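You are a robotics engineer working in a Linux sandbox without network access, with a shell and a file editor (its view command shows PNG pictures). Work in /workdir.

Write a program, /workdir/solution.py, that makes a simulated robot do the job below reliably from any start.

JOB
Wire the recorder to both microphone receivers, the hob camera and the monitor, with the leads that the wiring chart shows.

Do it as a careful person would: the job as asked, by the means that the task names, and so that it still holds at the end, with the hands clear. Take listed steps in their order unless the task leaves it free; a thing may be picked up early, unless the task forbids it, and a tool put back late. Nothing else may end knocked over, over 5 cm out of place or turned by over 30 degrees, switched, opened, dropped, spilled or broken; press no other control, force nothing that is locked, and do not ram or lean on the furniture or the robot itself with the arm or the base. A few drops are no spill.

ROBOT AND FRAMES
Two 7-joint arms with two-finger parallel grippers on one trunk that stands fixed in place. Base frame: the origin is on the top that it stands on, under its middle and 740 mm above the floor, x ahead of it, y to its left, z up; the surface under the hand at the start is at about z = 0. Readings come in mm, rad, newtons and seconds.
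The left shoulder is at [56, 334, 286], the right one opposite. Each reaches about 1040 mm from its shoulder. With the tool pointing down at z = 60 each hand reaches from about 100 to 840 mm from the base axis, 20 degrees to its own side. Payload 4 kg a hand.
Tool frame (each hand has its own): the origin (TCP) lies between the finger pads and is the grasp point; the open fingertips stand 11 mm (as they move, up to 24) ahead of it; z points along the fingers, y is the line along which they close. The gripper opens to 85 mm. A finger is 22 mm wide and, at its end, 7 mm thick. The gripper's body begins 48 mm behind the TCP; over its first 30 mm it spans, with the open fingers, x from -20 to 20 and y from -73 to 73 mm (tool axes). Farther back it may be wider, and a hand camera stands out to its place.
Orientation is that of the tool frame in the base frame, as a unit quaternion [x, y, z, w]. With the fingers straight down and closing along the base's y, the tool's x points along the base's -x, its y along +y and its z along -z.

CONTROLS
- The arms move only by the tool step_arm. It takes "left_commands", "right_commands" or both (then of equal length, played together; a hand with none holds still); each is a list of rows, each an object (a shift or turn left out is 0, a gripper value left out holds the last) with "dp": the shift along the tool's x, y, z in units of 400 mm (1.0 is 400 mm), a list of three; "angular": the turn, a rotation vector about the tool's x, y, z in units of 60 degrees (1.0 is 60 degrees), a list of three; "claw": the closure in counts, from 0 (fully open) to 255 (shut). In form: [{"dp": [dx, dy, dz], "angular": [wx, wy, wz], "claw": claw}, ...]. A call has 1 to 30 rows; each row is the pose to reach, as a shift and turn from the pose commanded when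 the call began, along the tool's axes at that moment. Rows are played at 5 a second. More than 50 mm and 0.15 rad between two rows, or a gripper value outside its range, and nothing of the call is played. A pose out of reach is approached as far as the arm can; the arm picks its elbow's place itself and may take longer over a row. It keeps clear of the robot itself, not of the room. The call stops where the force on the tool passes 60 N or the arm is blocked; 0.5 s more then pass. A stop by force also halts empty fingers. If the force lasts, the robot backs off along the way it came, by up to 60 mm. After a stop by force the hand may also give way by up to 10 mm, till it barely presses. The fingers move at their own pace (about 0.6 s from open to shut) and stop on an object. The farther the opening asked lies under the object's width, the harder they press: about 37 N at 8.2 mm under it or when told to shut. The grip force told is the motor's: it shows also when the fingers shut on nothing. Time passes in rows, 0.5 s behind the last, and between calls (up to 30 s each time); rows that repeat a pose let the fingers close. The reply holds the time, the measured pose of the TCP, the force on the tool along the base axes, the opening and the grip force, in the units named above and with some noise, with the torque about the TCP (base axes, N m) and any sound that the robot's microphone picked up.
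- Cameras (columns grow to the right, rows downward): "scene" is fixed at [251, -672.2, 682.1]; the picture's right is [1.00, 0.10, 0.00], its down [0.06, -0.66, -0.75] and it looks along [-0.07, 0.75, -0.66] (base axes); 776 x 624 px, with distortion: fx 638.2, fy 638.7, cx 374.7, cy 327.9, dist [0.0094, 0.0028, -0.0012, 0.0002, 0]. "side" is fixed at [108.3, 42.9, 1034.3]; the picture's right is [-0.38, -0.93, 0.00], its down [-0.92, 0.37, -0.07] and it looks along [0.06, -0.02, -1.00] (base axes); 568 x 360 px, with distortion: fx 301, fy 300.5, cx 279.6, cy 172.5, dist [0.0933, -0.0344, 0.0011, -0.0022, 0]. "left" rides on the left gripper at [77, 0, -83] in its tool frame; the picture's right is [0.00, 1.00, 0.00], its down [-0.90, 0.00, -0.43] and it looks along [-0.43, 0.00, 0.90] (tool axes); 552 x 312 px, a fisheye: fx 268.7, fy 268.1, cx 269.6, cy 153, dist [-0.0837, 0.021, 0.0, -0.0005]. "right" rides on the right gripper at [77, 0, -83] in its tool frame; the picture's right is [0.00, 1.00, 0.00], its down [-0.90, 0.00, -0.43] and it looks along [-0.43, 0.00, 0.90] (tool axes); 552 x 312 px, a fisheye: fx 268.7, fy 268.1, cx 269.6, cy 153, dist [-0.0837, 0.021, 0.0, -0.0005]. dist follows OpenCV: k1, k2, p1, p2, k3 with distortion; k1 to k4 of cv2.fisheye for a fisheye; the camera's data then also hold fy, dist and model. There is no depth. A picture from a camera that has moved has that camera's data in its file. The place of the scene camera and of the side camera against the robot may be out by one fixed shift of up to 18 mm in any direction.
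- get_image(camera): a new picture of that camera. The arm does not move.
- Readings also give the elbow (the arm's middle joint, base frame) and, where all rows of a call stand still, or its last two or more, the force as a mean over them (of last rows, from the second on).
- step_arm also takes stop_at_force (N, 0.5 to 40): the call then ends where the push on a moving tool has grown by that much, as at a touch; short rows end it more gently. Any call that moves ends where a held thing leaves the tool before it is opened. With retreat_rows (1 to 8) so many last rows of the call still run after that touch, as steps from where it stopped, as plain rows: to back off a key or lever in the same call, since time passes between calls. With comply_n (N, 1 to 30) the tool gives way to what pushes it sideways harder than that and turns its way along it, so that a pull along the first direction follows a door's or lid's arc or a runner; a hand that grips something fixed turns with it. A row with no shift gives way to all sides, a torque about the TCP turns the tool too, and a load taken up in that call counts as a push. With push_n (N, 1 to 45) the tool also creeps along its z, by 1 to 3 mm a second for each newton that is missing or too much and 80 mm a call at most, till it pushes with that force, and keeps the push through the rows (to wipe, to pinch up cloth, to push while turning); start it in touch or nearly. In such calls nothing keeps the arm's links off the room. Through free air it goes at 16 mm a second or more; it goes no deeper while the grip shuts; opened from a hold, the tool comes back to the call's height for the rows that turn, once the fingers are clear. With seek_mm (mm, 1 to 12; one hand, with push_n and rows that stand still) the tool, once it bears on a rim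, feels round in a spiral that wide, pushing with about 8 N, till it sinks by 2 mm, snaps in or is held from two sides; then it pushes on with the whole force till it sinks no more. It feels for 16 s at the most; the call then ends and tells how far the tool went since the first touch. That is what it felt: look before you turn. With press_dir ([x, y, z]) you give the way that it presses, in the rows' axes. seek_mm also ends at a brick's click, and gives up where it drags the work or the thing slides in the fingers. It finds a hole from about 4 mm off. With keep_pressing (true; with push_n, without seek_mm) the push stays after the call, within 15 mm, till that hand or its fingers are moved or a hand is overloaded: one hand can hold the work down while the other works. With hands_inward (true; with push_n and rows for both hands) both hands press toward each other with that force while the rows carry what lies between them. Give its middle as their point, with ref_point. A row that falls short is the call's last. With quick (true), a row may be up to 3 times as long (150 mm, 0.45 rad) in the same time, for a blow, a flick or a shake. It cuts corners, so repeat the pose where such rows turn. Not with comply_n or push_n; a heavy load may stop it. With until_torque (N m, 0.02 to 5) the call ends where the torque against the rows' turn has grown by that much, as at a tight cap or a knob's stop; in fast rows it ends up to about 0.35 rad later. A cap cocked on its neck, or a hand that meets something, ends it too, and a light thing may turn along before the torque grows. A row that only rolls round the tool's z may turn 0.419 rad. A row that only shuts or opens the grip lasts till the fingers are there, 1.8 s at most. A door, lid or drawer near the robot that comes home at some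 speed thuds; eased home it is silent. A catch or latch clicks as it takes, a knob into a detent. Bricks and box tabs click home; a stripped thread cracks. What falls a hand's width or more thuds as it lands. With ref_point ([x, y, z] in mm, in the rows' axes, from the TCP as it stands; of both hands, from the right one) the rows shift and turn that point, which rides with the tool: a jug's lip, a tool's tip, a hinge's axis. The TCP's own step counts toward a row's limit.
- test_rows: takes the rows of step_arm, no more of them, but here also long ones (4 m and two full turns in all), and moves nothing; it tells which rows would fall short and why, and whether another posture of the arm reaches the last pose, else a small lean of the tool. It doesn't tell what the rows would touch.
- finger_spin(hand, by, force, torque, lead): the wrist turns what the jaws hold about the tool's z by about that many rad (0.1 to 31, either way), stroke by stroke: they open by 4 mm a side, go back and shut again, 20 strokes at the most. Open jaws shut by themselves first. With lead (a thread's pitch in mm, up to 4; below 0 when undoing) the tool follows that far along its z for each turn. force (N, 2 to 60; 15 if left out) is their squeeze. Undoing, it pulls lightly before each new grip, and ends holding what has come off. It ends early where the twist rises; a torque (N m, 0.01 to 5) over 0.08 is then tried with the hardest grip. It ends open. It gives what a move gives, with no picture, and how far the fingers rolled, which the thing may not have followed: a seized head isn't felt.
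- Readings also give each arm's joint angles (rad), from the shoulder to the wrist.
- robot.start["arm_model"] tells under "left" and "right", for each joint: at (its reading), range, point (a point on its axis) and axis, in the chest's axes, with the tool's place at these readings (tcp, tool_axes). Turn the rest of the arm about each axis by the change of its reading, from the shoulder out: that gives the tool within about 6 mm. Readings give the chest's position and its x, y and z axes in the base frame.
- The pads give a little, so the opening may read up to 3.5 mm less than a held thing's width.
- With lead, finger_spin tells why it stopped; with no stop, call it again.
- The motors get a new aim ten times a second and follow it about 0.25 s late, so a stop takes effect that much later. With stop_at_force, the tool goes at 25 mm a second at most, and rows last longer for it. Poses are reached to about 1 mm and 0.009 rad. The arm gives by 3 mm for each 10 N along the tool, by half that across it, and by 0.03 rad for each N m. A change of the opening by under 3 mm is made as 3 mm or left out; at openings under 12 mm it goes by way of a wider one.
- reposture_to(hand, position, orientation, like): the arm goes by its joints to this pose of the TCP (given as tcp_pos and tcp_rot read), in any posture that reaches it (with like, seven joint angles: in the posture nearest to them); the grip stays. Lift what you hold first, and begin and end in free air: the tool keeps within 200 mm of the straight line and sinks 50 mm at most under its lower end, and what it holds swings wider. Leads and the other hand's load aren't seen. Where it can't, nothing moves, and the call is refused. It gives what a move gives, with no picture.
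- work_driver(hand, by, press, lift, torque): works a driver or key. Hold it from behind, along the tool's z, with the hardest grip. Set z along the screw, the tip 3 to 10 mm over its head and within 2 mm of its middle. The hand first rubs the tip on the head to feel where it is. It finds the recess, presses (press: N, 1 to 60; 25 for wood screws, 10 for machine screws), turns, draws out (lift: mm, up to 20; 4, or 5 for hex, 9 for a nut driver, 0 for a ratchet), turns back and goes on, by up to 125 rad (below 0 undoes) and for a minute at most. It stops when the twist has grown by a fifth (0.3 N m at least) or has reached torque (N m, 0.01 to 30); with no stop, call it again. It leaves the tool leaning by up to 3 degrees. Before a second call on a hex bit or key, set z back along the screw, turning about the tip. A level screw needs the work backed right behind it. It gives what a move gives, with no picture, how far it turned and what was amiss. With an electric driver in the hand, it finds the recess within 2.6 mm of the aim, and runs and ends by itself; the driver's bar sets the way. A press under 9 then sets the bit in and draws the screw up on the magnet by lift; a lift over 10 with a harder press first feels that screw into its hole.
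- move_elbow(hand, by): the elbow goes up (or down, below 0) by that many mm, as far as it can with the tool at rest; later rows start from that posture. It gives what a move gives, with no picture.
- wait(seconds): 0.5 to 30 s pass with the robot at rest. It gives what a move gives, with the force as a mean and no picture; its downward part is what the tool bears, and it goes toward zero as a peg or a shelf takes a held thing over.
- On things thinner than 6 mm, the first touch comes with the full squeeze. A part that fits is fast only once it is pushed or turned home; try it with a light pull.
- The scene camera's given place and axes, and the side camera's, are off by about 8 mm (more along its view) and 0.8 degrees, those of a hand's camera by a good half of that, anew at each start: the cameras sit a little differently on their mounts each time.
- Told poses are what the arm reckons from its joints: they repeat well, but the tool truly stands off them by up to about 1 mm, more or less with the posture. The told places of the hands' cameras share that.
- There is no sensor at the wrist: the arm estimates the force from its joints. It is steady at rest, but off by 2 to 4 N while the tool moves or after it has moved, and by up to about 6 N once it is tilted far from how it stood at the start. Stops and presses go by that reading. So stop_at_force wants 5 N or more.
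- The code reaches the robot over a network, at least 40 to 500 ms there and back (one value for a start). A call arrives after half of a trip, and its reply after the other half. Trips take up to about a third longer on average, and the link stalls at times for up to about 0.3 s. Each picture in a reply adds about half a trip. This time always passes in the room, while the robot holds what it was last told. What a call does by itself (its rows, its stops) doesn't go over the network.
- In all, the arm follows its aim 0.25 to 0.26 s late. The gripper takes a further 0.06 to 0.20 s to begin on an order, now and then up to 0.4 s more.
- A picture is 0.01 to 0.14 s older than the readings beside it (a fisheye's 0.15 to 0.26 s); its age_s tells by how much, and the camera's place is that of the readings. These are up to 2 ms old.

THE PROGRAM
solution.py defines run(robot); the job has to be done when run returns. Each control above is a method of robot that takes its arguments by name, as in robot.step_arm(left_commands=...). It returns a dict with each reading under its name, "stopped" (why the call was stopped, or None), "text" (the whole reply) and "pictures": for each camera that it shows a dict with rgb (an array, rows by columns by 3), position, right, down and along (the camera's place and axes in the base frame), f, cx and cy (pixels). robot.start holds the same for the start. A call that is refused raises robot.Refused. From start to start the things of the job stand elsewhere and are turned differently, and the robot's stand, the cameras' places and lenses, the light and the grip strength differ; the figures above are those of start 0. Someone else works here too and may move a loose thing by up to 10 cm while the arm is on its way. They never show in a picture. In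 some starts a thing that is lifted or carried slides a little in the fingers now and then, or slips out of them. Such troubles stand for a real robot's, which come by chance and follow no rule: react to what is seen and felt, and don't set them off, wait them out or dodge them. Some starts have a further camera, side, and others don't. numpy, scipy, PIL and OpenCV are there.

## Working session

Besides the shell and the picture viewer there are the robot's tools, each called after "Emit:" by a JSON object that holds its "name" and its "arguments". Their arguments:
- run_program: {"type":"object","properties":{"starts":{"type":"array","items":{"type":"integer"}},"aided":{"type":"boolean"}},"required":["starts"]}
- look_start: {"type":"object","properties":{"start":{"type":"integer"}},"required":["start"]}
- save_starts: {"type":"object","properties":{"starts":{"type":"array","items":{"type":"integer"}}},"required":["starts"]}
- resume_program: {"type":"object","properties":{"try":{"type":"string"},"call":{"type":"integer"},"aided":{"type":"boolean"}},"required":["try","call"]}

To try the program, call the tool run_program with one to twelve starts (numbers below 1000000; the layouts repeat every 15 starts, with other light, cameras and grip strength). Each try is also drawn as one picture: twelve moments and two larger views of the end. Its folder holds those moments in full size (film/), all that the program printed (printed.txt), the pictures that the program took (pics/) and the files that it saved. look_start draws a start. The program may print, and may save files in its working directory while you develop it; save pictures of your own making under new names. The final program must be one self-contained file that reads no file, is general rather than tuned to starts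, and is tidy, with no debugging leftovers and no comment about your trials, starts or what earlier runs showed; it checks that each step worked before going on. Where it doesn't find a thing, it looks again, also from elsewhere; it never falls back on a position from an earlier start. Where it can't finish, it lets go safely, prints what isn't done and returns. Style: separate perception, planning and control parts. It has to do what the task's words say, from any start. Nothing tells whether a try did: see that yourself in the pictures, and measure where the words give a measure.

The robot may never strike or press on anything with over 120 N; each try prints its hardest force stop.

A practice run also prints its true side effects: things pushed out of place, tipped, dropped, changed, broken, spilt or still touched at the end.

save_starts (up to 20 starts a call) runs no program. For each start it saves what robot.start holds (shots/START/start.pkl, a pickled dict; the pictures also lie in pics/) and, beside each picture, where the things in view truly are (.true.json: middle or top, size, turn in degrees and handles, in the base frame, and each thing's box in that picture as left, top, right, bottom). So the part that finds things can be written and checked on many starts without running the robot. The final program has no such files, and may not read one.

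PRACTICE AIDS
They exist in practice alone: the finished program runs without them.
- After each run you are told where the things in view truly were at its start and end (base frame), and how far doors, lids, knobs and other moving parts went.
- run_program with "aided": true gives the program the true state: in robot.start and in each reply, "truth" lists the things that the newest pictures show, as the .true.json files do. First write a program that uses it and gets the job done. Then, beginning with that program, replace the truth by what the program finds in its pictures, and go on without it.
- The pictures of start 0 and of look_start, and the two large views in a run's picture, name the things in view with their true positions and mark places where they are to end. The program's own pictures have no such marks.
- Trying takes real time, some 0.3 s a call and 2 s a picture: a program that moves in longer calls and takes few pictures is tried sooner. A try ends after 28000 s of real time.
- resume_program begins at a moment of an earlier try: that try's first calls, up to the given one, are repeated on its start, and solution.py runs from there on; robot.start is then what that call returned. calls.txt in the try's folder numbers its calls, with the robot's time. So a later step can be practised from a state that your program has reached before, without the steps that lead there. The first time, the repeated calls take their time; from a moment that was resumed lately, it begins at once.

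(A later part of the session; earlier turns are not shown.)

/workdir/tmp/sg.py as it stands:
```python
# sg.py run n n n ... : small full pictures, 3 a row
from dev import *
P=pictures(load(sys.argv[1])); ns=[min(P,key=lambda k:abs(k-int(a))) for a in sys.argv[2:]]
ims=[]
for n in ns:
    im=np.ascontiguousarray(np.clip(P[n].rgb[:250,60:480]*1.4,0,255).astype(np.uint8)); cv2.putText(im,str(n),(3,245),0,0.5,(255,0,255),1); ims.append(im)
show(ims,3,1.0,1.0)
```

```bash
cd /workdir/ && sed -n 1,140p runs/024_start44/debug.txt | tail -90 | cut -c1-220; ls runs/024_start44/pics | head -80 | tr '\n' ' '
```

```text
[156]   -> 2.0 r red body plug[100. 104.] h-121 spot[102. 107.] hand-121 tilt5 open23 -> CHEF h-0
[160]    height 1.0
[162]    width 14.8
[165]    in hand -1.0
[166]    touch [-16.4   0.3  -0.7]
[167]    push [ 1.   0.4 -1.8] True
[173]    inspect CHEF 2.0
[179] plan 1.9 r red body plug[ 80. 138.] h-104 spot[ 81. 141.] hand-104 tilt0 open28 -> MIC 1 h-0
[184]   -> 1.3 r red body plug[ 80. 136.] h-105 spot[ 81. 140.] hand-105 tilt0 open28 -> MIC 1 h-0
[188]    height 0.6
[190]    width 14.8
[193]    in hand 0.0
[194]    touch [-15.6   0.4  -0.5]
[195]    push [ 0.6  0.3 -1. ] True
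[201]    inspect MIC 1 1.5
[207] plan 8.4 r yellow ENDS plug[ 291. -133.] h81 spot[ 278. -125.] hand-17 tilt6 open55 -> [205. -44.] h-17
[211]   -> 8.1 r yellow ENDS plug[ 292. -132.] h80 spot[ 279. -124.] hand-18 tilt6 open55 -> [205. -43.] h-18
[215]    height 0
[217]    width 43.5
[218]    setback the right hand did not arrive (stopped in row 8 (right hand): the held thing left the tool; the commanded pose is now the measured one)
[223] The yellow lead: the right hand did not arrive (stopped in row 8 (right hand): the held thing left the tool; the commanded pose is now the measured one).
[229] plan 9.2 r yellow ENDS plug[279. -99.] h87 spot[293. -94.] hand5 tilt0 open55 -> [234. -34.] h5
[233]   -> 8.9 r yellow ENDS plug[279. -99.] h87 spot[293. -94.] hand5 tilt0 open55 -> [234. -34.] h5
[237]    height -3.2
[239]    width 43.5
[258] plan 4.2 l yellow body plug[229. -74.] h70 spot[226. -82.] hand85 tilt5 open41 -> CAMERA h-0
[265]   -> 3.1 l yellow body plug[229. -74.] h70 spot[226. -82.] hand85 tilt5 open41 -> CAMERA h-0
[269]    height -0.7
[271]    width 21.3
[274]    in hand 2.0
[275]    touch [-10.4  -0.1  -1.1]
[276]    seek [-1.6 -0.9 -0.6] 0.8 True
[282]    inspect CAMERA 0.5
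[301] plan NONE
[321] plan NONE
[332] plan 3.0 r green body plug[149. -36.] h69 spot[148. -40.] hand69 tilt5 open34 -> MONITOR h-0
[336]   -> 2.4 r green body plug[149. -35.] h68 spot[148. -38.] hand68 tilt5 open34 -> MONITOR h-0
[340]    height -0.1
[342]    width 20.7
[345]    in hand -2.5
[346]    touch [-7.2  0.5 -0.8]
[347]    seek [ 1.6 -0.1 -0.4] 1.6 True
[354]    inspect MONITOR 0.5
[360] plan 7.7 r green body plug[105. -19.] h68 spot[ 98. -27.] hand38 tilt-30 open52 -> [180. -18.] h48
[363]   -> 7.4 r green body plug[105. -18.] h68 spot[ 98. -25.] hand38 tilt-30 open52 -> [160. -76.] h68
[367]    height -1.9
[369]    width 21.3
[381] plan 1.9 r green body plug[170. -54.] h48 spot[167. -57.] hand48 tilt5 open34 -> MON h-0
[385]   -> 1.6 r green body plug[170. -53.] h48 spot[168. -56.] hand48 tilt5 open34 -> MON h-0
[389]    height 0.1
[391]    width 21.3
[394]    in hand -1.5
[395]    touch [-6.5 -0.1 -1. ]
[396]    seek [ 1.2  0.4 -1. ] 0.5 True
[402]    inspect MON 1.0
[406]    inspect CAMERA 1.5
[406]    inspect MONITOR 1.5
[410]    inspect MON 1.0
[410]    inspect MIC 2 1.0
[410]    inspect MIC 1 1.0
[414]    inspect CHEF 2.0
[414]    inspect HOST 1.5
[422] plan NONE
[429] plan NONE
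[433]    inspect CAMERA 1.0
[433]    inspect MONITOR 1.0
[437]    inspect MON 0.5
[437]    inspect MIC 2 1.0
[437]    inspect MIC 1 1.0
[441]    inspect CHEF 2.5
[441]    inspect HOST 1.5
[453] plan NONE
[472] plan NONE
[476]    inspect CAMERA 1.0
[476]    inspect MONITOR 1.0
[482]    inspect MON 1.0
[482]    inspect MIC 2 1.0
[482]    inspect MIC 1 1.0
[486]    inspect CHEF 2.0
[486]    inspect HOST 1.5
[501] plan NONE
[515] plan NONE
[519]    inspect CAMERA 1.0
[519]    inspect MONITOR -0.0
[525]    inspect MON 1.0
[525]    inspect MIC 2 1.0
[525]    inspect MIC 1 1.0
[529]    inspect CHEF 1.5
[529]    inspect HOST 1.0
[532] Not done: no plug is home in CAM.
000_left.json 000_left.png 000_right.json 000_right.png 000_scene.json 000_scene.png 000_side.json 000_side.png 012_right.json 012_right.png 020_left.json 020_left.png 027_left.json 027_left.png 030_left.json 030_left.png 037_left.json 037_left.png 042_left.json 042_left.png 055_right.json 055_right.png 059_right.json 059_right.png 065_right.json 065_right.png 071_right.json 071_right.png 082_left.json 082_left.png 089_left.json 089_left.png 100_left.json 100_left.png 113_left.json 113_left.png 117_left.json 117_left.png 120_left.json 120_left.png 130_right.json 130_right.png 149_right.json 149_right.png 152_right.json 152_right.png 157_right.json 157_right.png 167_right.json 167_right.png 176_right.json 176_right.png 179_right.json 179_right.png 183_right.json 183_right.png 190_right.json 190_right.png 200_right.json 200_right.png 209_right.json 209_right.png 212_right.json 212_right.png 215_right.json 215_right.png 221_right.json 221_right.png 231_right.json 231_right.png 239_right.json 239_right.png 242_right.json 242_right.png 246_right.json 246_right.png 250_right.json 250_right.png 266_right.json 266_right.png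 
```

```bash
cd /workdir/tmp && python sg.py 024_start44 207 211 229 233 248 252 256 265 274 282 286 290
```

```text
(no output)
```

View /workdir/tmp/v.png

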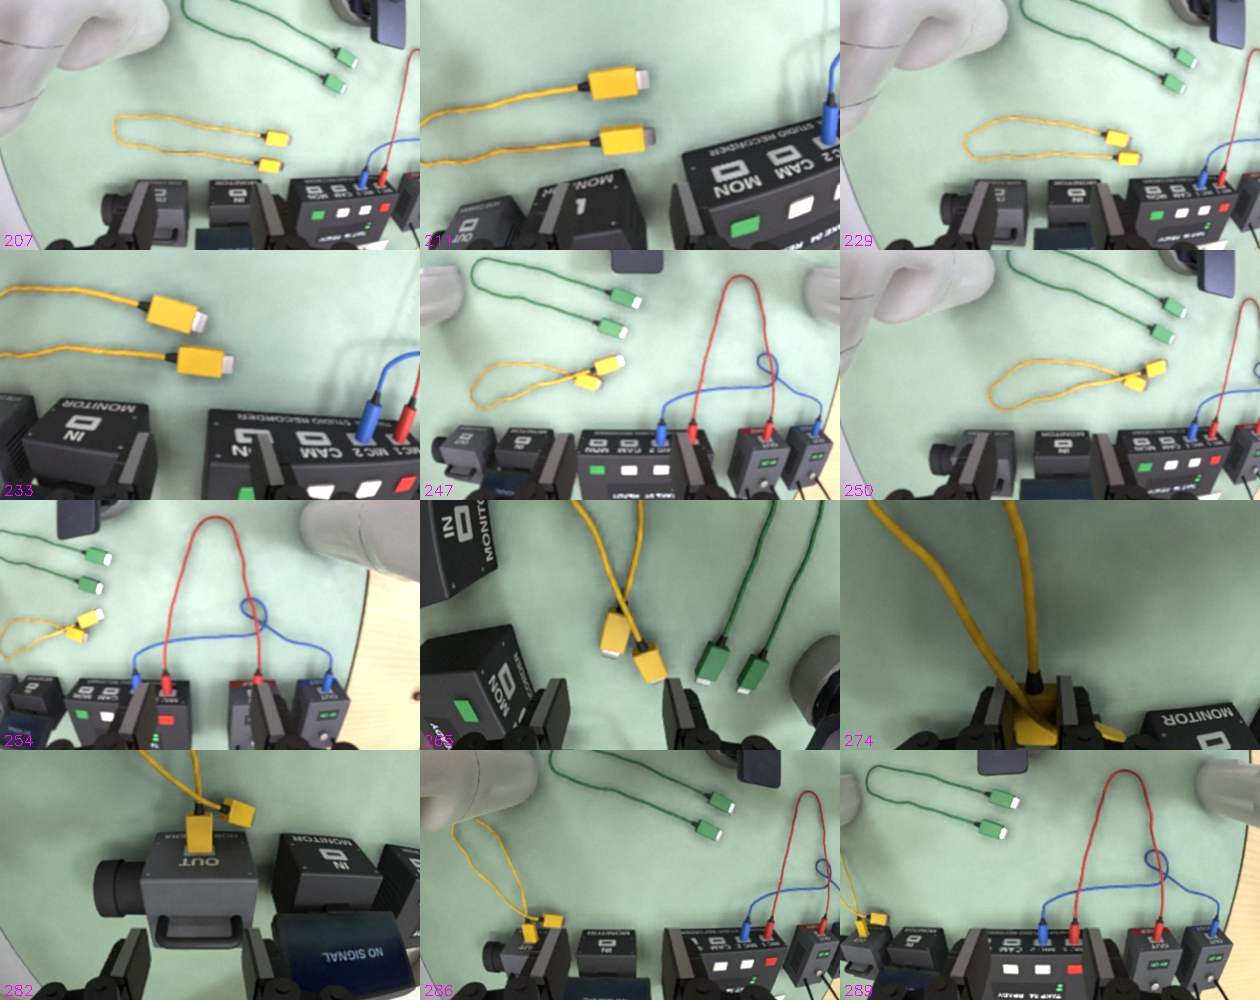

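```bash
cd /workdir/tmp && grep -n -e "^\[[0-9]*\] plan" -e "  ->" ../runs/024_start49/debug.txt | sed -n 15,50p | cut -c1-170; python sg.py 024_start49 263 291 312 320 326 345 370 386 420 444 470 553
```

```text
45:[252] plan 3.1 l yellow body plug[224. -12.] h122 spot[226. -15.] hand122 tilt5 open34 -> CAMERA h0
46:[263]   -> 1.2 l yellow body plug[224. -11.] h122 spot[226. -14.] hand122 tilt5 open34 -> CAMERA h0
53:[286] plan 2.5 l yellow body plug[ 179. -137.] h95 spot[ 180. -141.] hand80 tilt5 open41 -> CAM h0
54:[291]   -> 2.0 l yellow body plug[ 179. -135.] h97 spot[ 179. -138.] hand82 tilt5 open41 -> CAM h0
61:[318] plan 8.8 l green ENDS plug[ 149. -174.] h83 spot[ 163. -170.] hand1 tilt-6 open55 -> [ 216. -170.] h1
62:[326]   -> 7.2 l green ENDS plug[ 149. -174.] h83 spot[ 164. -170.] hand1 tilt-6 open55 -> [ 216. -170.] h1
65:[380] plan 1.4 l green body plug[ 198. -170.] h87 spot[ 198. -174.] hand87 tilt5 open34 -> MONITOR h0
66:[386]   -> 0.6 l green body plug[ 198. -170.] h87 spot[ 198. -174.] hand87 tilt5 open34 -> MONITOR h0
73:[432] plan 10.0 l green cable plug[ 126. -171.] h90 spot[ 126. -214.] hand-93 tilt10 open20 -> [ -44. -210.] h-93
74:[444]   -> 7.9 l green cable plug[ 126. -171.] h90 spot[ 125. -224.] hand-93 tilt10 open20 -> [ -45. -220.] h-93
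77:[508] plan NONE
78:[546] plan 4.5 l green body plug[ -53. -157.] h-63 spot[ -55. -153.] hand-63 tilt0 open34 -> MON h0
79:[553]   -> 2.4 l green body plug[ -53. -157.] h-63 spot[ -55. -153.] hand-63 tilt0 open34 -> MON h0
91:[633] plan NONE
99:[697] plan NONE
100:[741] plan NONE
108:[810] plan NONE
109:[854] plan NONE
117:[920] plan NONE
118:[964] plan NONE
```

View /workdir/tmp/v.png

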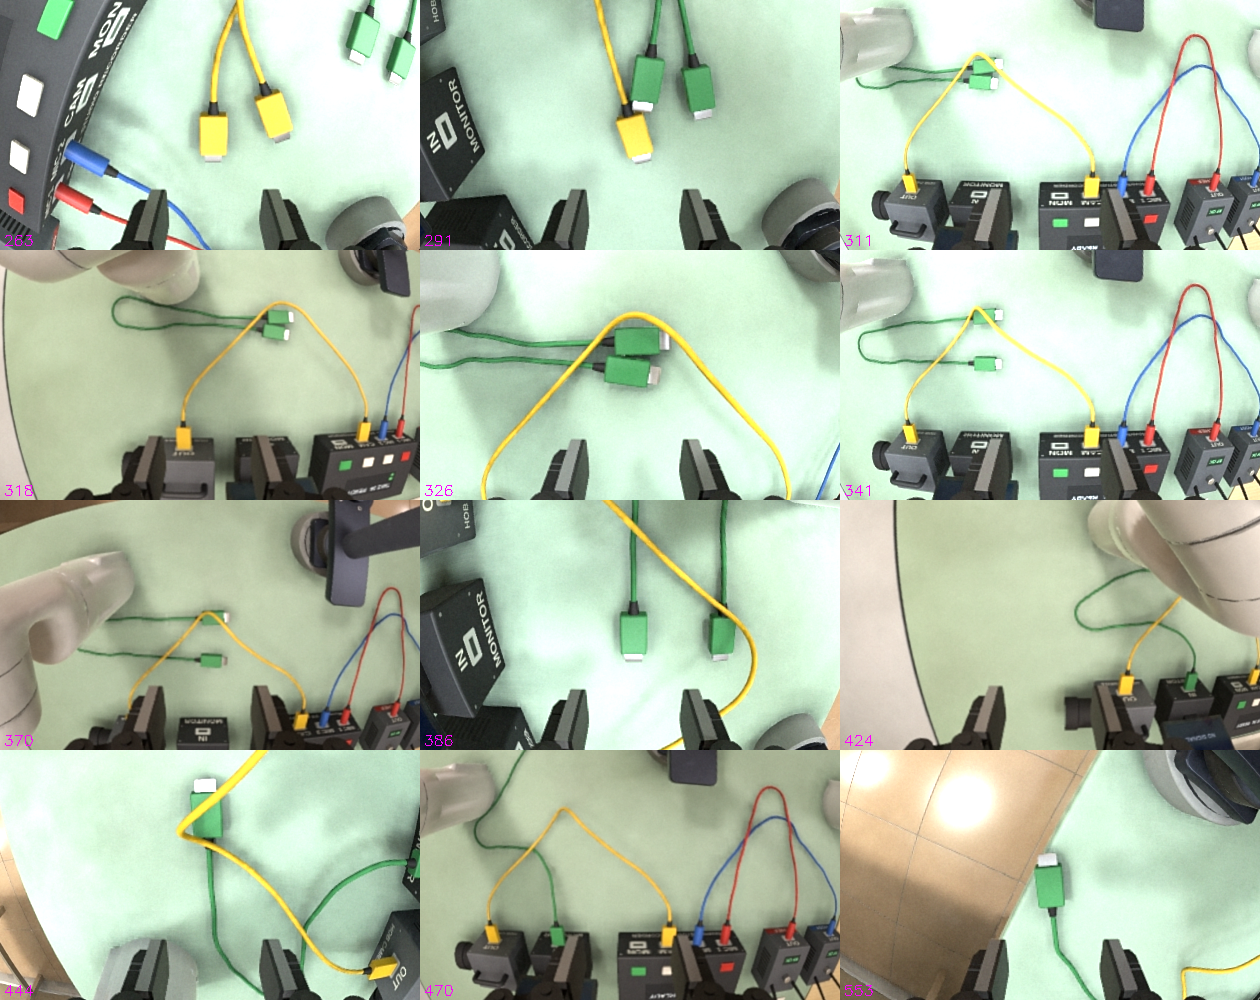

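```bash
cd /workdir/tmp && grep -n -e "^\[[0-9]*\] plan" -e "  ->" ../runs/024_start54/debug.txt | sed -n 11,24p | cut -c1-170; python sg.py 024_start54 222 235 250 258 280 300 324 345 365 385 400 420
```

```text
37:[226] plan 11.3 l yellow ENDS plug[ 310. -155.] h84 spot[ 297. -148.] hand-14 tilt12 open55 -> [ 142. -126.] h-14
38:[235]   -> 8.7 l yellow ENDS plug[ 309. -157.] h86 spot[ 296. -150.] hand-12 tilt12 open55 -> [ 142. -129.] h-12
41:[254] plan 8.8 l yellow ENDS plug[ 259. -154.] h87 spot[ 273. -148.] hand5 tilt0 open55 -> [133. -68.] h5
42:[258]   -> 8.4 l yellow ENDS plug[ 260. -153.] h87 spot[ 274. -148.] hand5 tilt0 open55 -> [133. -68.] h5
45:[317] plan 8.0 l yellow cable plug[121. -74.] h101 spot[ 121. -119.] hand83 tilt0 open20 -> [ 156. -180.] h83
46:[324]   -> 7.7 l yellow cable plug[121. -74.] h101 spot[ 124. -116.] hand99 tilt-10 open29 -> [  37. -162.] h99
49:[381] plan 7.9 l yellow cable plug[  26. -127.] h119 spot[  41. -171.] hand-71 tilt0 open20 -> [ -45. -221.] h-71
50:[385]   -> 6.8 l yellow cable plug[  26. -126.] h119 spot[  41. -160.] hand-73 tilt0 open20 -> [ -45. -210.] h-73
53:[438] plan NONE
54:[482] plan NONE
55:[493] plan 2.7 l green body plug[225. -23.] h117 spot[227. -27.] hand117 tilt10 open34 -> MONITOR h-0
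56:[504]   -> 0.6 l green body plug[224. -21.] h117 spot[226. -24.] hand117 tilt10 open34 -> MONITOR h-0
63:[527] plan 1.1 l green body plug[185. -91.] h104 spot[186. -95.] hand104 tilt10 open34 -> MON h-0
64:[532]   -> 0.5 l green body plug[185. -90.] h103 spot[185. -93.] hand103 tilt10 open34 -> MON h-0
```

View /workdir/tmp/v.png

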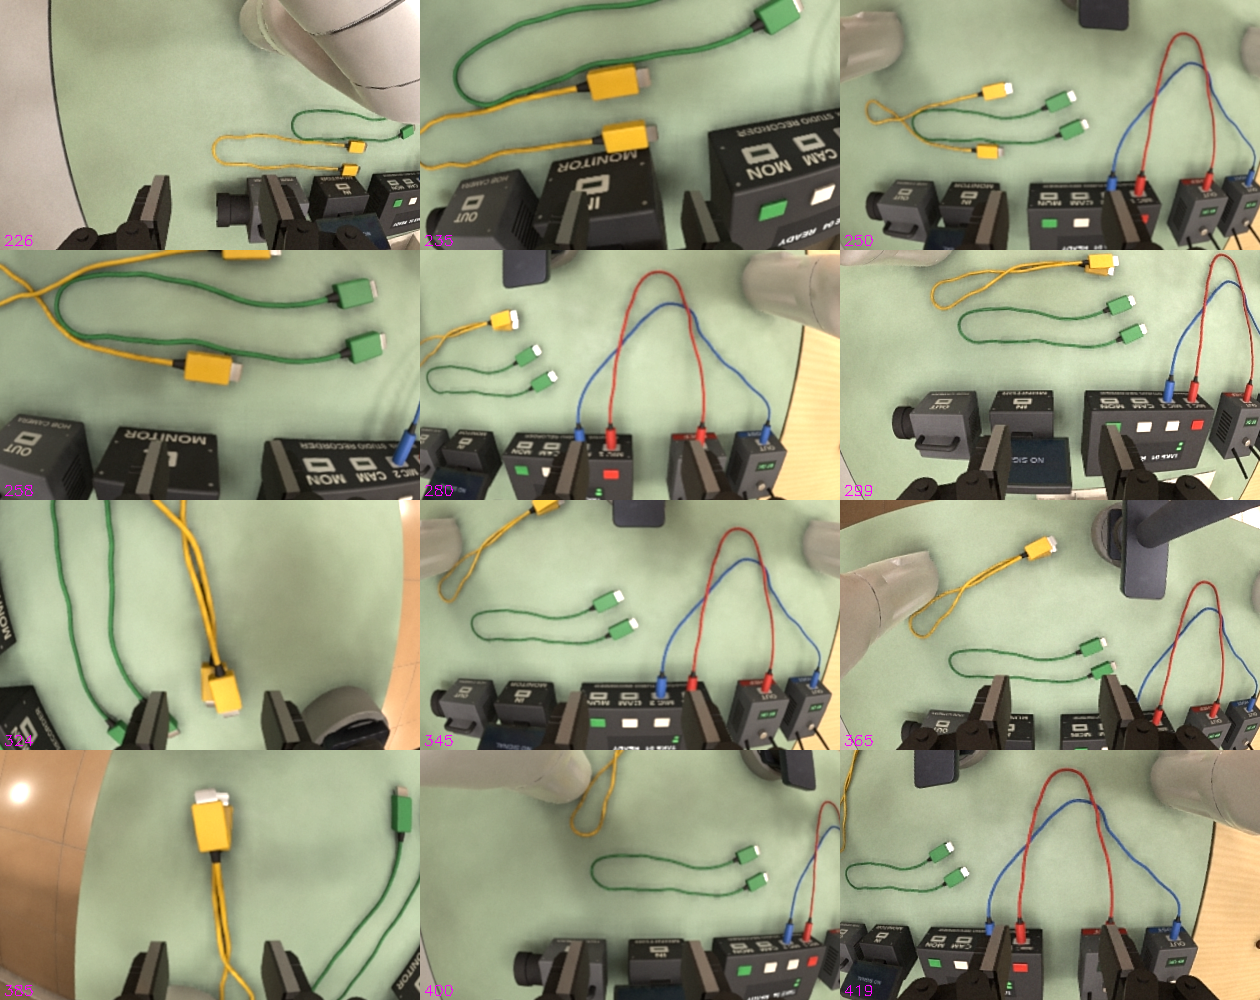

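```bash
cd /workdir/tmp && grep -n -e "^\[[0-9]*\] plan" -e "  ->" ../runs/024_start56/debug.txt | sed -n 1,8p | cut -c1-170;  python sg.py 024_start56 70 112 120 405 432 440 460 572 600 690 698 725 
```

```text
1:[78] plan 5.0 l blue body plug[295. 414.] h-68 spot[294. 417.] hand-68 tilt15 open28 -> HOST h0
2:[84]   -> 3.9 l blue body plug[295. 413.] h-68 spot[292. 421.] hand-68 tilt15 open28 -> HOST h0
9:[110] plan 7.3 r blue body plug[237. 426.] h-56 spot[233. 431.] hand-56 tilt-20 open28 -> [220. 364.] h-56
10:[120]   -> 5.6 r blue body plug[238. 424.] h-56 spot[234. 429.] hand-56 tilt-20 open28 -> [220. 363.] h-56
13:[150] plan 6.7 r blue body plug[219. 366.] h-59 spot[217. 370.] hand-59 tilt-10 open28 -> [239. 366.] h-39
14:[157]   -> 5.1 r blue body plug[219. 365.] h-60 spot[217. 369.] hand-60 tilt-10 open28 -> [239. 365.] h-40
17:[180] plan 7.0 r blue body plug[239. 368.] h-53 spot[236. 371.] hand-53 tilt-10 open28 -> [259. 328.] h-33
18:[189]   -> 5.2 r blue body plug[240. 366.] h-53 spot[237. 369.] hand-53 tilt-10 open28 -> [219. 366.] h-73
```

View /workdir/tmp/v.png

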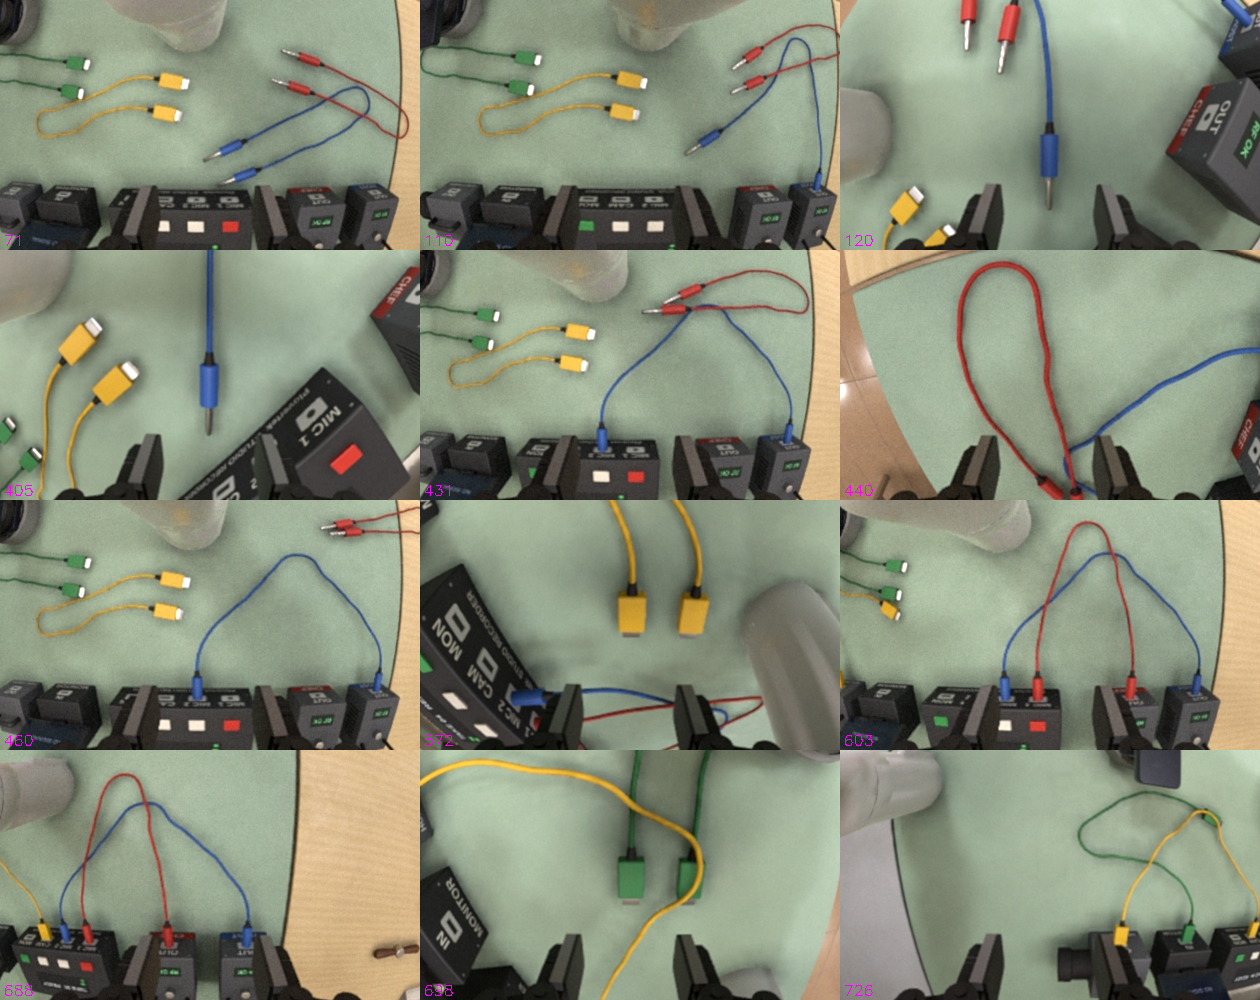

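```bash
cd /workdir && cat src/3a_arm.py
```

```text
# ======================================================================================
# Planning: the arms and the room
# ======================================================================================

FINGERTIP = 23.5        # ahead of the TCP, at the openings used here
FINGER_HALF = 11
TRAVEL_OPENING = 45
CAMERA_ON_TOOL = shift(77, 0, -83) @ turn("y", -rad(25.5)) @ turn("z", np.pi / 2)


# Balls that fill the hand, in the tool frame: x, y when shut, share of the opening added to y, z, radius.
FINGER_BALLS = [(sx * x, sy * y, sy * share, z, radius) for x, y, share, z, radius in (
    (7.5, 3.5, 0.5, 20, 3.6), (0, 3.5, 0.5, 20, 3.6), (7.5, 3.7, 0.5, 13, 3.8), (6.5, 5, 0.5, 4, 5), (5, 10, 0.5, -12, 9),
    (4, 21, 0.5, -27, 11), (5, 28, 0.5, -50, 12), (5, 44, 0.25, -72, 14), (0, 12, 0, -45, 20), (0, 15, 0, -80, 28))
    for sx in ((1, -1) if x else (1,)) for sy in (1, -1)]
WRIST_BALLS = [(0, 0, 0, -112, 40), (83, 0, 0, -97, 27), (52, 0, 0, -108, 18), (-42, 0, 0, -120, 20),
               *((62, y, 0, -160, 23) for y in (-28, 0, 28)), *((0, 0, 0, z, 47) for z in range(-150, -311, -40))]
HAND_BALLS = np.array(FINGER_BALLS + WRIST_BALLS, float)
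HAND_RADII = HAND_BALLS[:, 4]
TIPS = slice(0, 10)
BULK = slice(14, None)


def hand_balls(poses, opening):
    """The middles of the hand's balls at tool poses; the opening may differ from pose to pose."""
    spread = np.asarray(opening, float)[..., None, None] * HAND_BALLS[:, 2:3] * [0, 1, 0]
    return place(poses, HAND_BALLS[:, [0, 1, 3]] + spread)


class ArmModel:
    """Kinematics of one arm. Every method takes whole arrays of postures or poses."""
    LINK_RADIUS = 50

    def __init__(self, start, side):
        told = start["arm_model"][side]
        chest = np.array(start["chest position"], float)
        self.side = side
        self.limits = np.array(told["range"], float)
        self._set_axes(np.array(told["point"]) + chest, unit(np.array(told["axis"], float)))
        straight = self.links(-np.array(told["at"], float))
        self._set_axes(*self._joints(straight))
        self.tool = straight[-1] @ frame(told["tcp"] + chest, np.array(told["tool_axes"]).T)
        self.base, self.shoulder, self.elbow, self.wrist = self.points[[0, 1, 3, 5]]
        self.upper_arm = np.linalg.norm(self.elbow - self.shoulder)
        self.forearm = np.linalg.norm(self.wrist - self.elbow)
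        self.wrist_on_tool = place(inverse(self.tool), [self.wrist])

    def _set_axes(self, points, axes):
        self.points, self.axes = points, axes
        self.twists = np.zeros((7, 4, 4))
        self.twists[:, :3, :3] = np.cross(np.eye(3), axes[:, None])
        self.twists[:, :3, 3] = np.cross(points, axes)

    def _joints(self, links):
        return place(links, self.points[:, None])[..., 0, :], (links[..., :3, :3] @ self.axes[..., None])[..., 0]

    def links(self, postures):
        angles = postures[..., None, None]
        links = np.eye(4) + np.sin(angles) * self.twists + (1 - np.cos(angles)) * (self.twists @ self.twists)
        for joint in range(1, 7):
            links[..., joint, :, :] = links[..., joint - 1, :, :] @ links[..., joint, :, :]
        return links

    def pose(self, postures):
        return self.links(postures)[..., 6, :, :] @ self.tool

    def link_points(self, postures):
        """Points along the upper arm (the first seven) and the forearm."""
        joints = self._joints(self.links(postures))[0]
        return np.concatenate([np.linspace(joints[..., 1, :], joints[..., 3, :], 7, axis=-2),
                               np.linspace(joints[..., 3, :], joints[..., 5, :], 6, axis=-2)[..., 1:, :]], axis=-2)

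    def joint_margin(self, postures):
        """How far the nearest joint is from its limit; the elbow's bend can't be shared, so needs less."""
        room = np.minimum(postures - self.limits[:, 0], self.limits[:, 1] - postures)
        return (room + np.array([0, 0, 0, 0.13, 0, 0, 0])).min(axis=-1)

    def in_reach(self, poses):
        stretch = np.linalg.norm(place(poses, self.wrist_on_tool)[..., 0, :] - self.shoulder, axis=-1)
        return (stretch > 0.335 * (self.upper_arm + self.forearm)) & (stretch < 0.99 * (self.upper_arm + self.forearm))

    def settle(self, postures, poses, rounds=2):
        """The postures that reach the poses with the least joint motion, and whether they do."""
        for _ in range(rounds):
            links = self.links(postures)
            now = links[..., 6, :, :] @ self.tool
            points, axes = self._joints(links)
            error = np.concatenate([(poses[..., :3, 3] - now[..., :3, 3]) / 1000,
                                    np.cross(now[..., :3, :3], poses[..., :3, :3], axis=-2).sum(axis=-1) / 2], axis=-1)
            effect = np.concatenate([np.cross(axes, now[..., None, :3, 3] - points) / 1000, axes], axis=-1)
            pull = np.linalg.solve(np.swapaxes(effect, -1, -2) @ effect + 1e-5 * np.eye(6), error[..., None])
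            step = (effect @ pull)[..., 0]
            postures = postures + np.clip(step, -0.5, 0.5)
        return postures, np.abs(step).max(axis=-1) < 0.08

    def follow(self, postures, paths):
        """The postures along paths (n, m, 4, 4) as the arm would take them, and whether it gets through."""
        steps, sound = [], True
        for index in range(paths.shape[1]):
            postures, reached = self.settle(postures, paths[:, index])
            steps.append(postures)
            sound = sound & reached
        return np.stack(steps, axis=1), sound

    def postures_for(self, poses, swivels):
        """All postures for poses (n, 4, 4) with the elbow swivelled from its highest place.

        Gives the number of the pose, the swivel and the posture for each one that is in range.
        """
        index, swivel, shoulder_way, wrist_way = grid(np.arange(len(poses)), swivels, (1, -1), (1, -1))
        poses = poses[index]
        reach = place(poses, self.wrist_on_tool)[:, 0] - self.shoulder
        stretch = np.linalg.norm(reach, axis=1, keepdims=True)
        along = reach / stretch
        across = unit(np.cross([0, 0, 1], along))
        outward = np.cos(swivel)[:, None] * np.cross(along, across) + np.sin(swivel)[:, None] * across
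        cosine = np.clip((self.upper_arm ** 2 + stretch ** 2 - self.forearm ** 2)
                         / (2 * self.upper_arm * stretch), -1, 0.999)
        upper = cosine * along + np.sqrt(1 - cosine ** 2) * outward
        fore = unit(reach - self.upper_arm * upper)
        hinge = unit(np.cross(upper, fore))
        upper_axes, fore_axes = (np.stack([np.cross(hinge, link), hinge, link], axis=-1) for link in (upper, fore))
        hand_axes = np.swapaxes(fore_axes, 1, 2) @ poses[:, :3, :3] @ self.tool[:3, :3].T
        bend = np.arccos((upper * fore).sum(axis=1))
        angles = np.column_stack([*self._zyz(upper_axes, shoulder_way), bend, *self._zyz(hand_axes, wrist_way)])
        postures, sound = self.settle(angles * np.sign(self.axes.sum(axis=1)), poses, rounds=4)
        postures = wrap(postures)
        sound &= self.joint_margin(postures) > 0.15
        return index[sound], swivel[sound], postures[sound]

    @staticmethod
    def _zyz(axes, way):
        return (np.arctan2(way * axes[:, 1, 2], way * axes[:, 0, 2]), way * np.arccos(np.clip(axes[:, 2, 2], -1, 1)),
                np.arctan2(way * axes[:, 2, 1], -way * axes[:, 2, 0]))


def block(x, y, top, half_x=0.0, half_y=0.0, radius=0.0, heading=0.0, bottom=-1000.0):
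    """An upright obstacle: a rectangle grown by a radius, between two heights."""
    return x, y, top, half_x, half_y, radius, heading, bottom


def block_at(pose, start, end, half_width, top, **more):
    """A block that reaches from start to end along the x axis of a pose."""
    x, y, _ = place(pose, [[(start + end) / 2, 0, 0]])[0]
    return block(x, y, top, (end - start) / 2, half_width, heading=heading_of(pose), **more)


def gap(blocks, centres, radii, most=60.0):
    """The least distance of a set of balls (..., n, 3) from the blocks, counted up to most."""
    least = np.full(centres.shape[:-1], most)
    radii = np.broadcast_to(radii, least.shape)
    x, y, z = np.moveaxis(centres, -1, 0)
    underside = z - radii - most
    for middle_x, middle_y, top, half_x, half_y, radius, heading, bottom in blocks:
        near = underside < top
        dx, dy, height = x[near] - middle_x, y[near] - middle_y, z[near]
        cos, sin = np.cos(heading), np.sin(heading)
        out_x, out_y = np.abs(cos * dx + sin * dy) - half_x, np.abs(cos * dy - sin * dx) - half_y
        beside = np.maximum(np.hypot(np.maximum(out_x, 0), np.maximum(out_y, 0)) - radius, 0)
        over = np.maximum(np.maximum(height - top, bottom - height), 0)
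        least[near] = np.minimum(least[near], np.hypot(beside, over) - radii[near])
    return least.min(axis=-1)


class Room:
    """What stands fixed round the work: the robot's own mast and arms, the devices, the chart."""
    MAST = [block(0, 0, 47, radius=52), block(-23, 0, 115, 93, 30, bottom=86)] + [
        block(-0.2 * max(top - 150, 0), 0, top, radius=32 if top > 100 else 22, bottom=top - 100)
        for top in range(100, 1101, 100)]

    def __init__(self, arms):
        self.arms = arms
        self.devices = [block(640, 0, 180, 350, 2000), block(760, 0, 370, 230, 2000)]
        self.margins = []

    def set_devices(self, sockets):
        """Puts the devices where their sockets were found; all round them counts as occupied."""
        poses = {name: socket.pose for name, socket in sockets.items()}
        poses["recorder"] = blend(poses["MIC 1"], poses["MON"], 0.5)
        self.devices = [block_at(poses[name], *box) for name, boxes in DEVICE_BOXES.items() for box in boxes]
        self.devices += [block_at(poses["recorder"], 140, 900, 2000, 200), block_at(poses["recorder"], 210, 900, 2000, 370)]
        sideways = [socket.pose[1, 3] for socket in sockets.values()]
        self.margins = [block(0, max(sideways) + 1230, 130, 2000, 1000), block(0, min(sideways) - 1230, 130, 2000, 1000)]

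    @staticmethod
    def column(arm):
        x, y, _ = arm.base
        return [block(x, y, 220, radius=50), block(x, y, 350, radius=62, bottom=220)]

    def parked(self, side):
        """The upper arm stands upright over its column while an arm is parked."""
        x, y, _ = self.arms[side].base
        return [block(x, y, 780, radius=70, bottom=350)]

    def fixed(self):
        return self.MAST + self.devices + self.margins + [part for arm in self.arms.values() for part in self.column(arm)]

    def arm_blocks(self, side, posture):
        """An arm that stands still, as an obstacle to the other."""
        arm = self.arms[side]
        points = np.concatenate([arm.link_points(posture), place(arm.pose(posture), shift(z=[-230, -150, -70, -20])[:, :3, 3])])
        radii = [55] * (len(points) - 4) + [80] * 4
        return [block(x, y, z + r, radius=r, bottom=z - r) for (x, y, z), r in zip(points, radii)]

    def link_gap(self, side, postures, others):
        """How far the arm's links keep from the room, from other blocks, and from its own hand and column."""
        arm = self.arms[side]
        points = arm.link_points(postures)
        foreign = self.MAST + self.devices + self.margins + others + self.column(self.arms[opposite(side)])
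        hand = hand_balls(arm.pose(postures), TRAVEL_OPENING)[..., len(FINGER_BALLS) - 8:, None, :]
        own = np.linalg.norm(hand - points[..., None, :5, :], axis=-1).min(axis=-1) - HAND_RADII[len(FINGER_BALLS) - 8:]
        return np.minimum.reduce([gap(foreign, points, arm.LINK_RADIUS), own.min(axis=-1) - arm.LINK_RADIUS,
                                  gap(self.column(arm), points[..., 6:, :], arm.LINK_RADIUS),
                                  points[..., 2].min(axis=-1) - 150])


def opposite(side):
    return SIDES[1 - SIDES.index(side)]


class Router:
    """Finds postures for the empty hand and ways between them, well above the things on the table."""
    FLOOR = 62
    CLEARANCE = 12

    def __init__(self, room):
        self.room = room
        self.random = np.random.default_rng(0)

    def clearance(self, side, postures, others):
        hand = hand_balls(self.room.arms[side].pose(postures), TRAVEL_OPENING)
        return np.minimum.reduce([gap(self.room.fixed() + others, hand, HAND_RADII),
                                  (hand[..., 2] - HAND_RADII).min(axis=-1) - self.FLOOR + self.CLEARANCE,
                                  self.room.link_gap(side, postures, others)])

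    def best_posture(self, side, now, poses, costs, others):
        """The cheapest free posture for any of the poses, with its cost; the way there counts too."""
        arm = self.room.arms[side]
        reachable = arm.in_reach(poses)
        index, swivel, postures = arm.postures_for(poses[reachable], rad([0, -25, 25, -50, 50]))
        costs = costs[reachable][index] + 0.5 * np.abs(swivel) + travel_cost(now, postures)
        for chunk in np.array_split(np.argsort(costs), len(costs) // 100 + 1):
            free = chunk[self.clearance(side, postures[chunk], others) > 2 * self.CLEARANCE]
            if len(free):
                return costs[free[0]], postures[free[0]]
        return np.inf, None

    def route(self, side, start, goal, others):
        """Postures to pass through, on straight lines in joint space, ending with the goal."""
        limits = self.room.arms[side].limits
        at_ends = self.clearance(side, np.array([start, goal]), others)

        def is_free(first, second):
            way = np.linspace(first, second, int(np.abs(second - first).max() / 0.03) + 2)
            from_ends = np.abs(way[:, None] - [start, goal]).max(axis=2)
            needed = np.minimum((at_ends - 1 + 20 * from_ends).min(axis=1), 2 * self.CLEARANCE)
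            return (self.clearance(side, way, others) > needed).all()

        if is_free(start, goal):
            return [goal]
        for spread in (0.25, 0.5, 0.9, 1.4):
            nodes = start + self.random.uniform(-0.2, 1.2, (400, 1)).clip(0, 1) * (goal - start)
            nodes = np.clip(nodes + self.random.normal(0, spread, nodes.shape), limits[:, 0] + 0.1, limits[:, 1] - 0.1)
            nodes = np.vstack([start, goal, nodes[self.clearance(side, nodes, others) > 3 * self.CLEARANCE][:120]])
            way = self._search(nodes, is_free)
            if way:
                return way
        raise Setback(f"no free way for the {side} arm")

    @staticmethod
    def _search(nodes, is_free):
        """The shortest free way from node 0 to node 1; an edge is checked only once it is on a shortest way."""
        lengths = np.linalg.norm(nodes[:, None] - nodes, axis=2) ** 1.3 + 0.6
        checked = set()
        for _ in range(250):
            previous = csgraph.dijkstra(lengths, indices=0, return_predecessors=True)[1]
            way = [1]
            while way[0] > 0:
                way.insert(0, previous[way[0]])
            if way[0] < 0:
                return None
            for edge in zip(way, way[1:]):
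                if edge not in checked and not is_free(*nodes[list(edge)]):
                    lengths[edge] = lengths[edge[::-1]] = np.inf
                    break
                checked.add(edge)
            else:
                return list(nodes[way[1:]])
        return None


def travel_cost(now, postures):
    return 0.25 * np.abs(postures - now).max(axis=-1) + 0.05 * np.abs(postures - now).sum(axis=-1)
```

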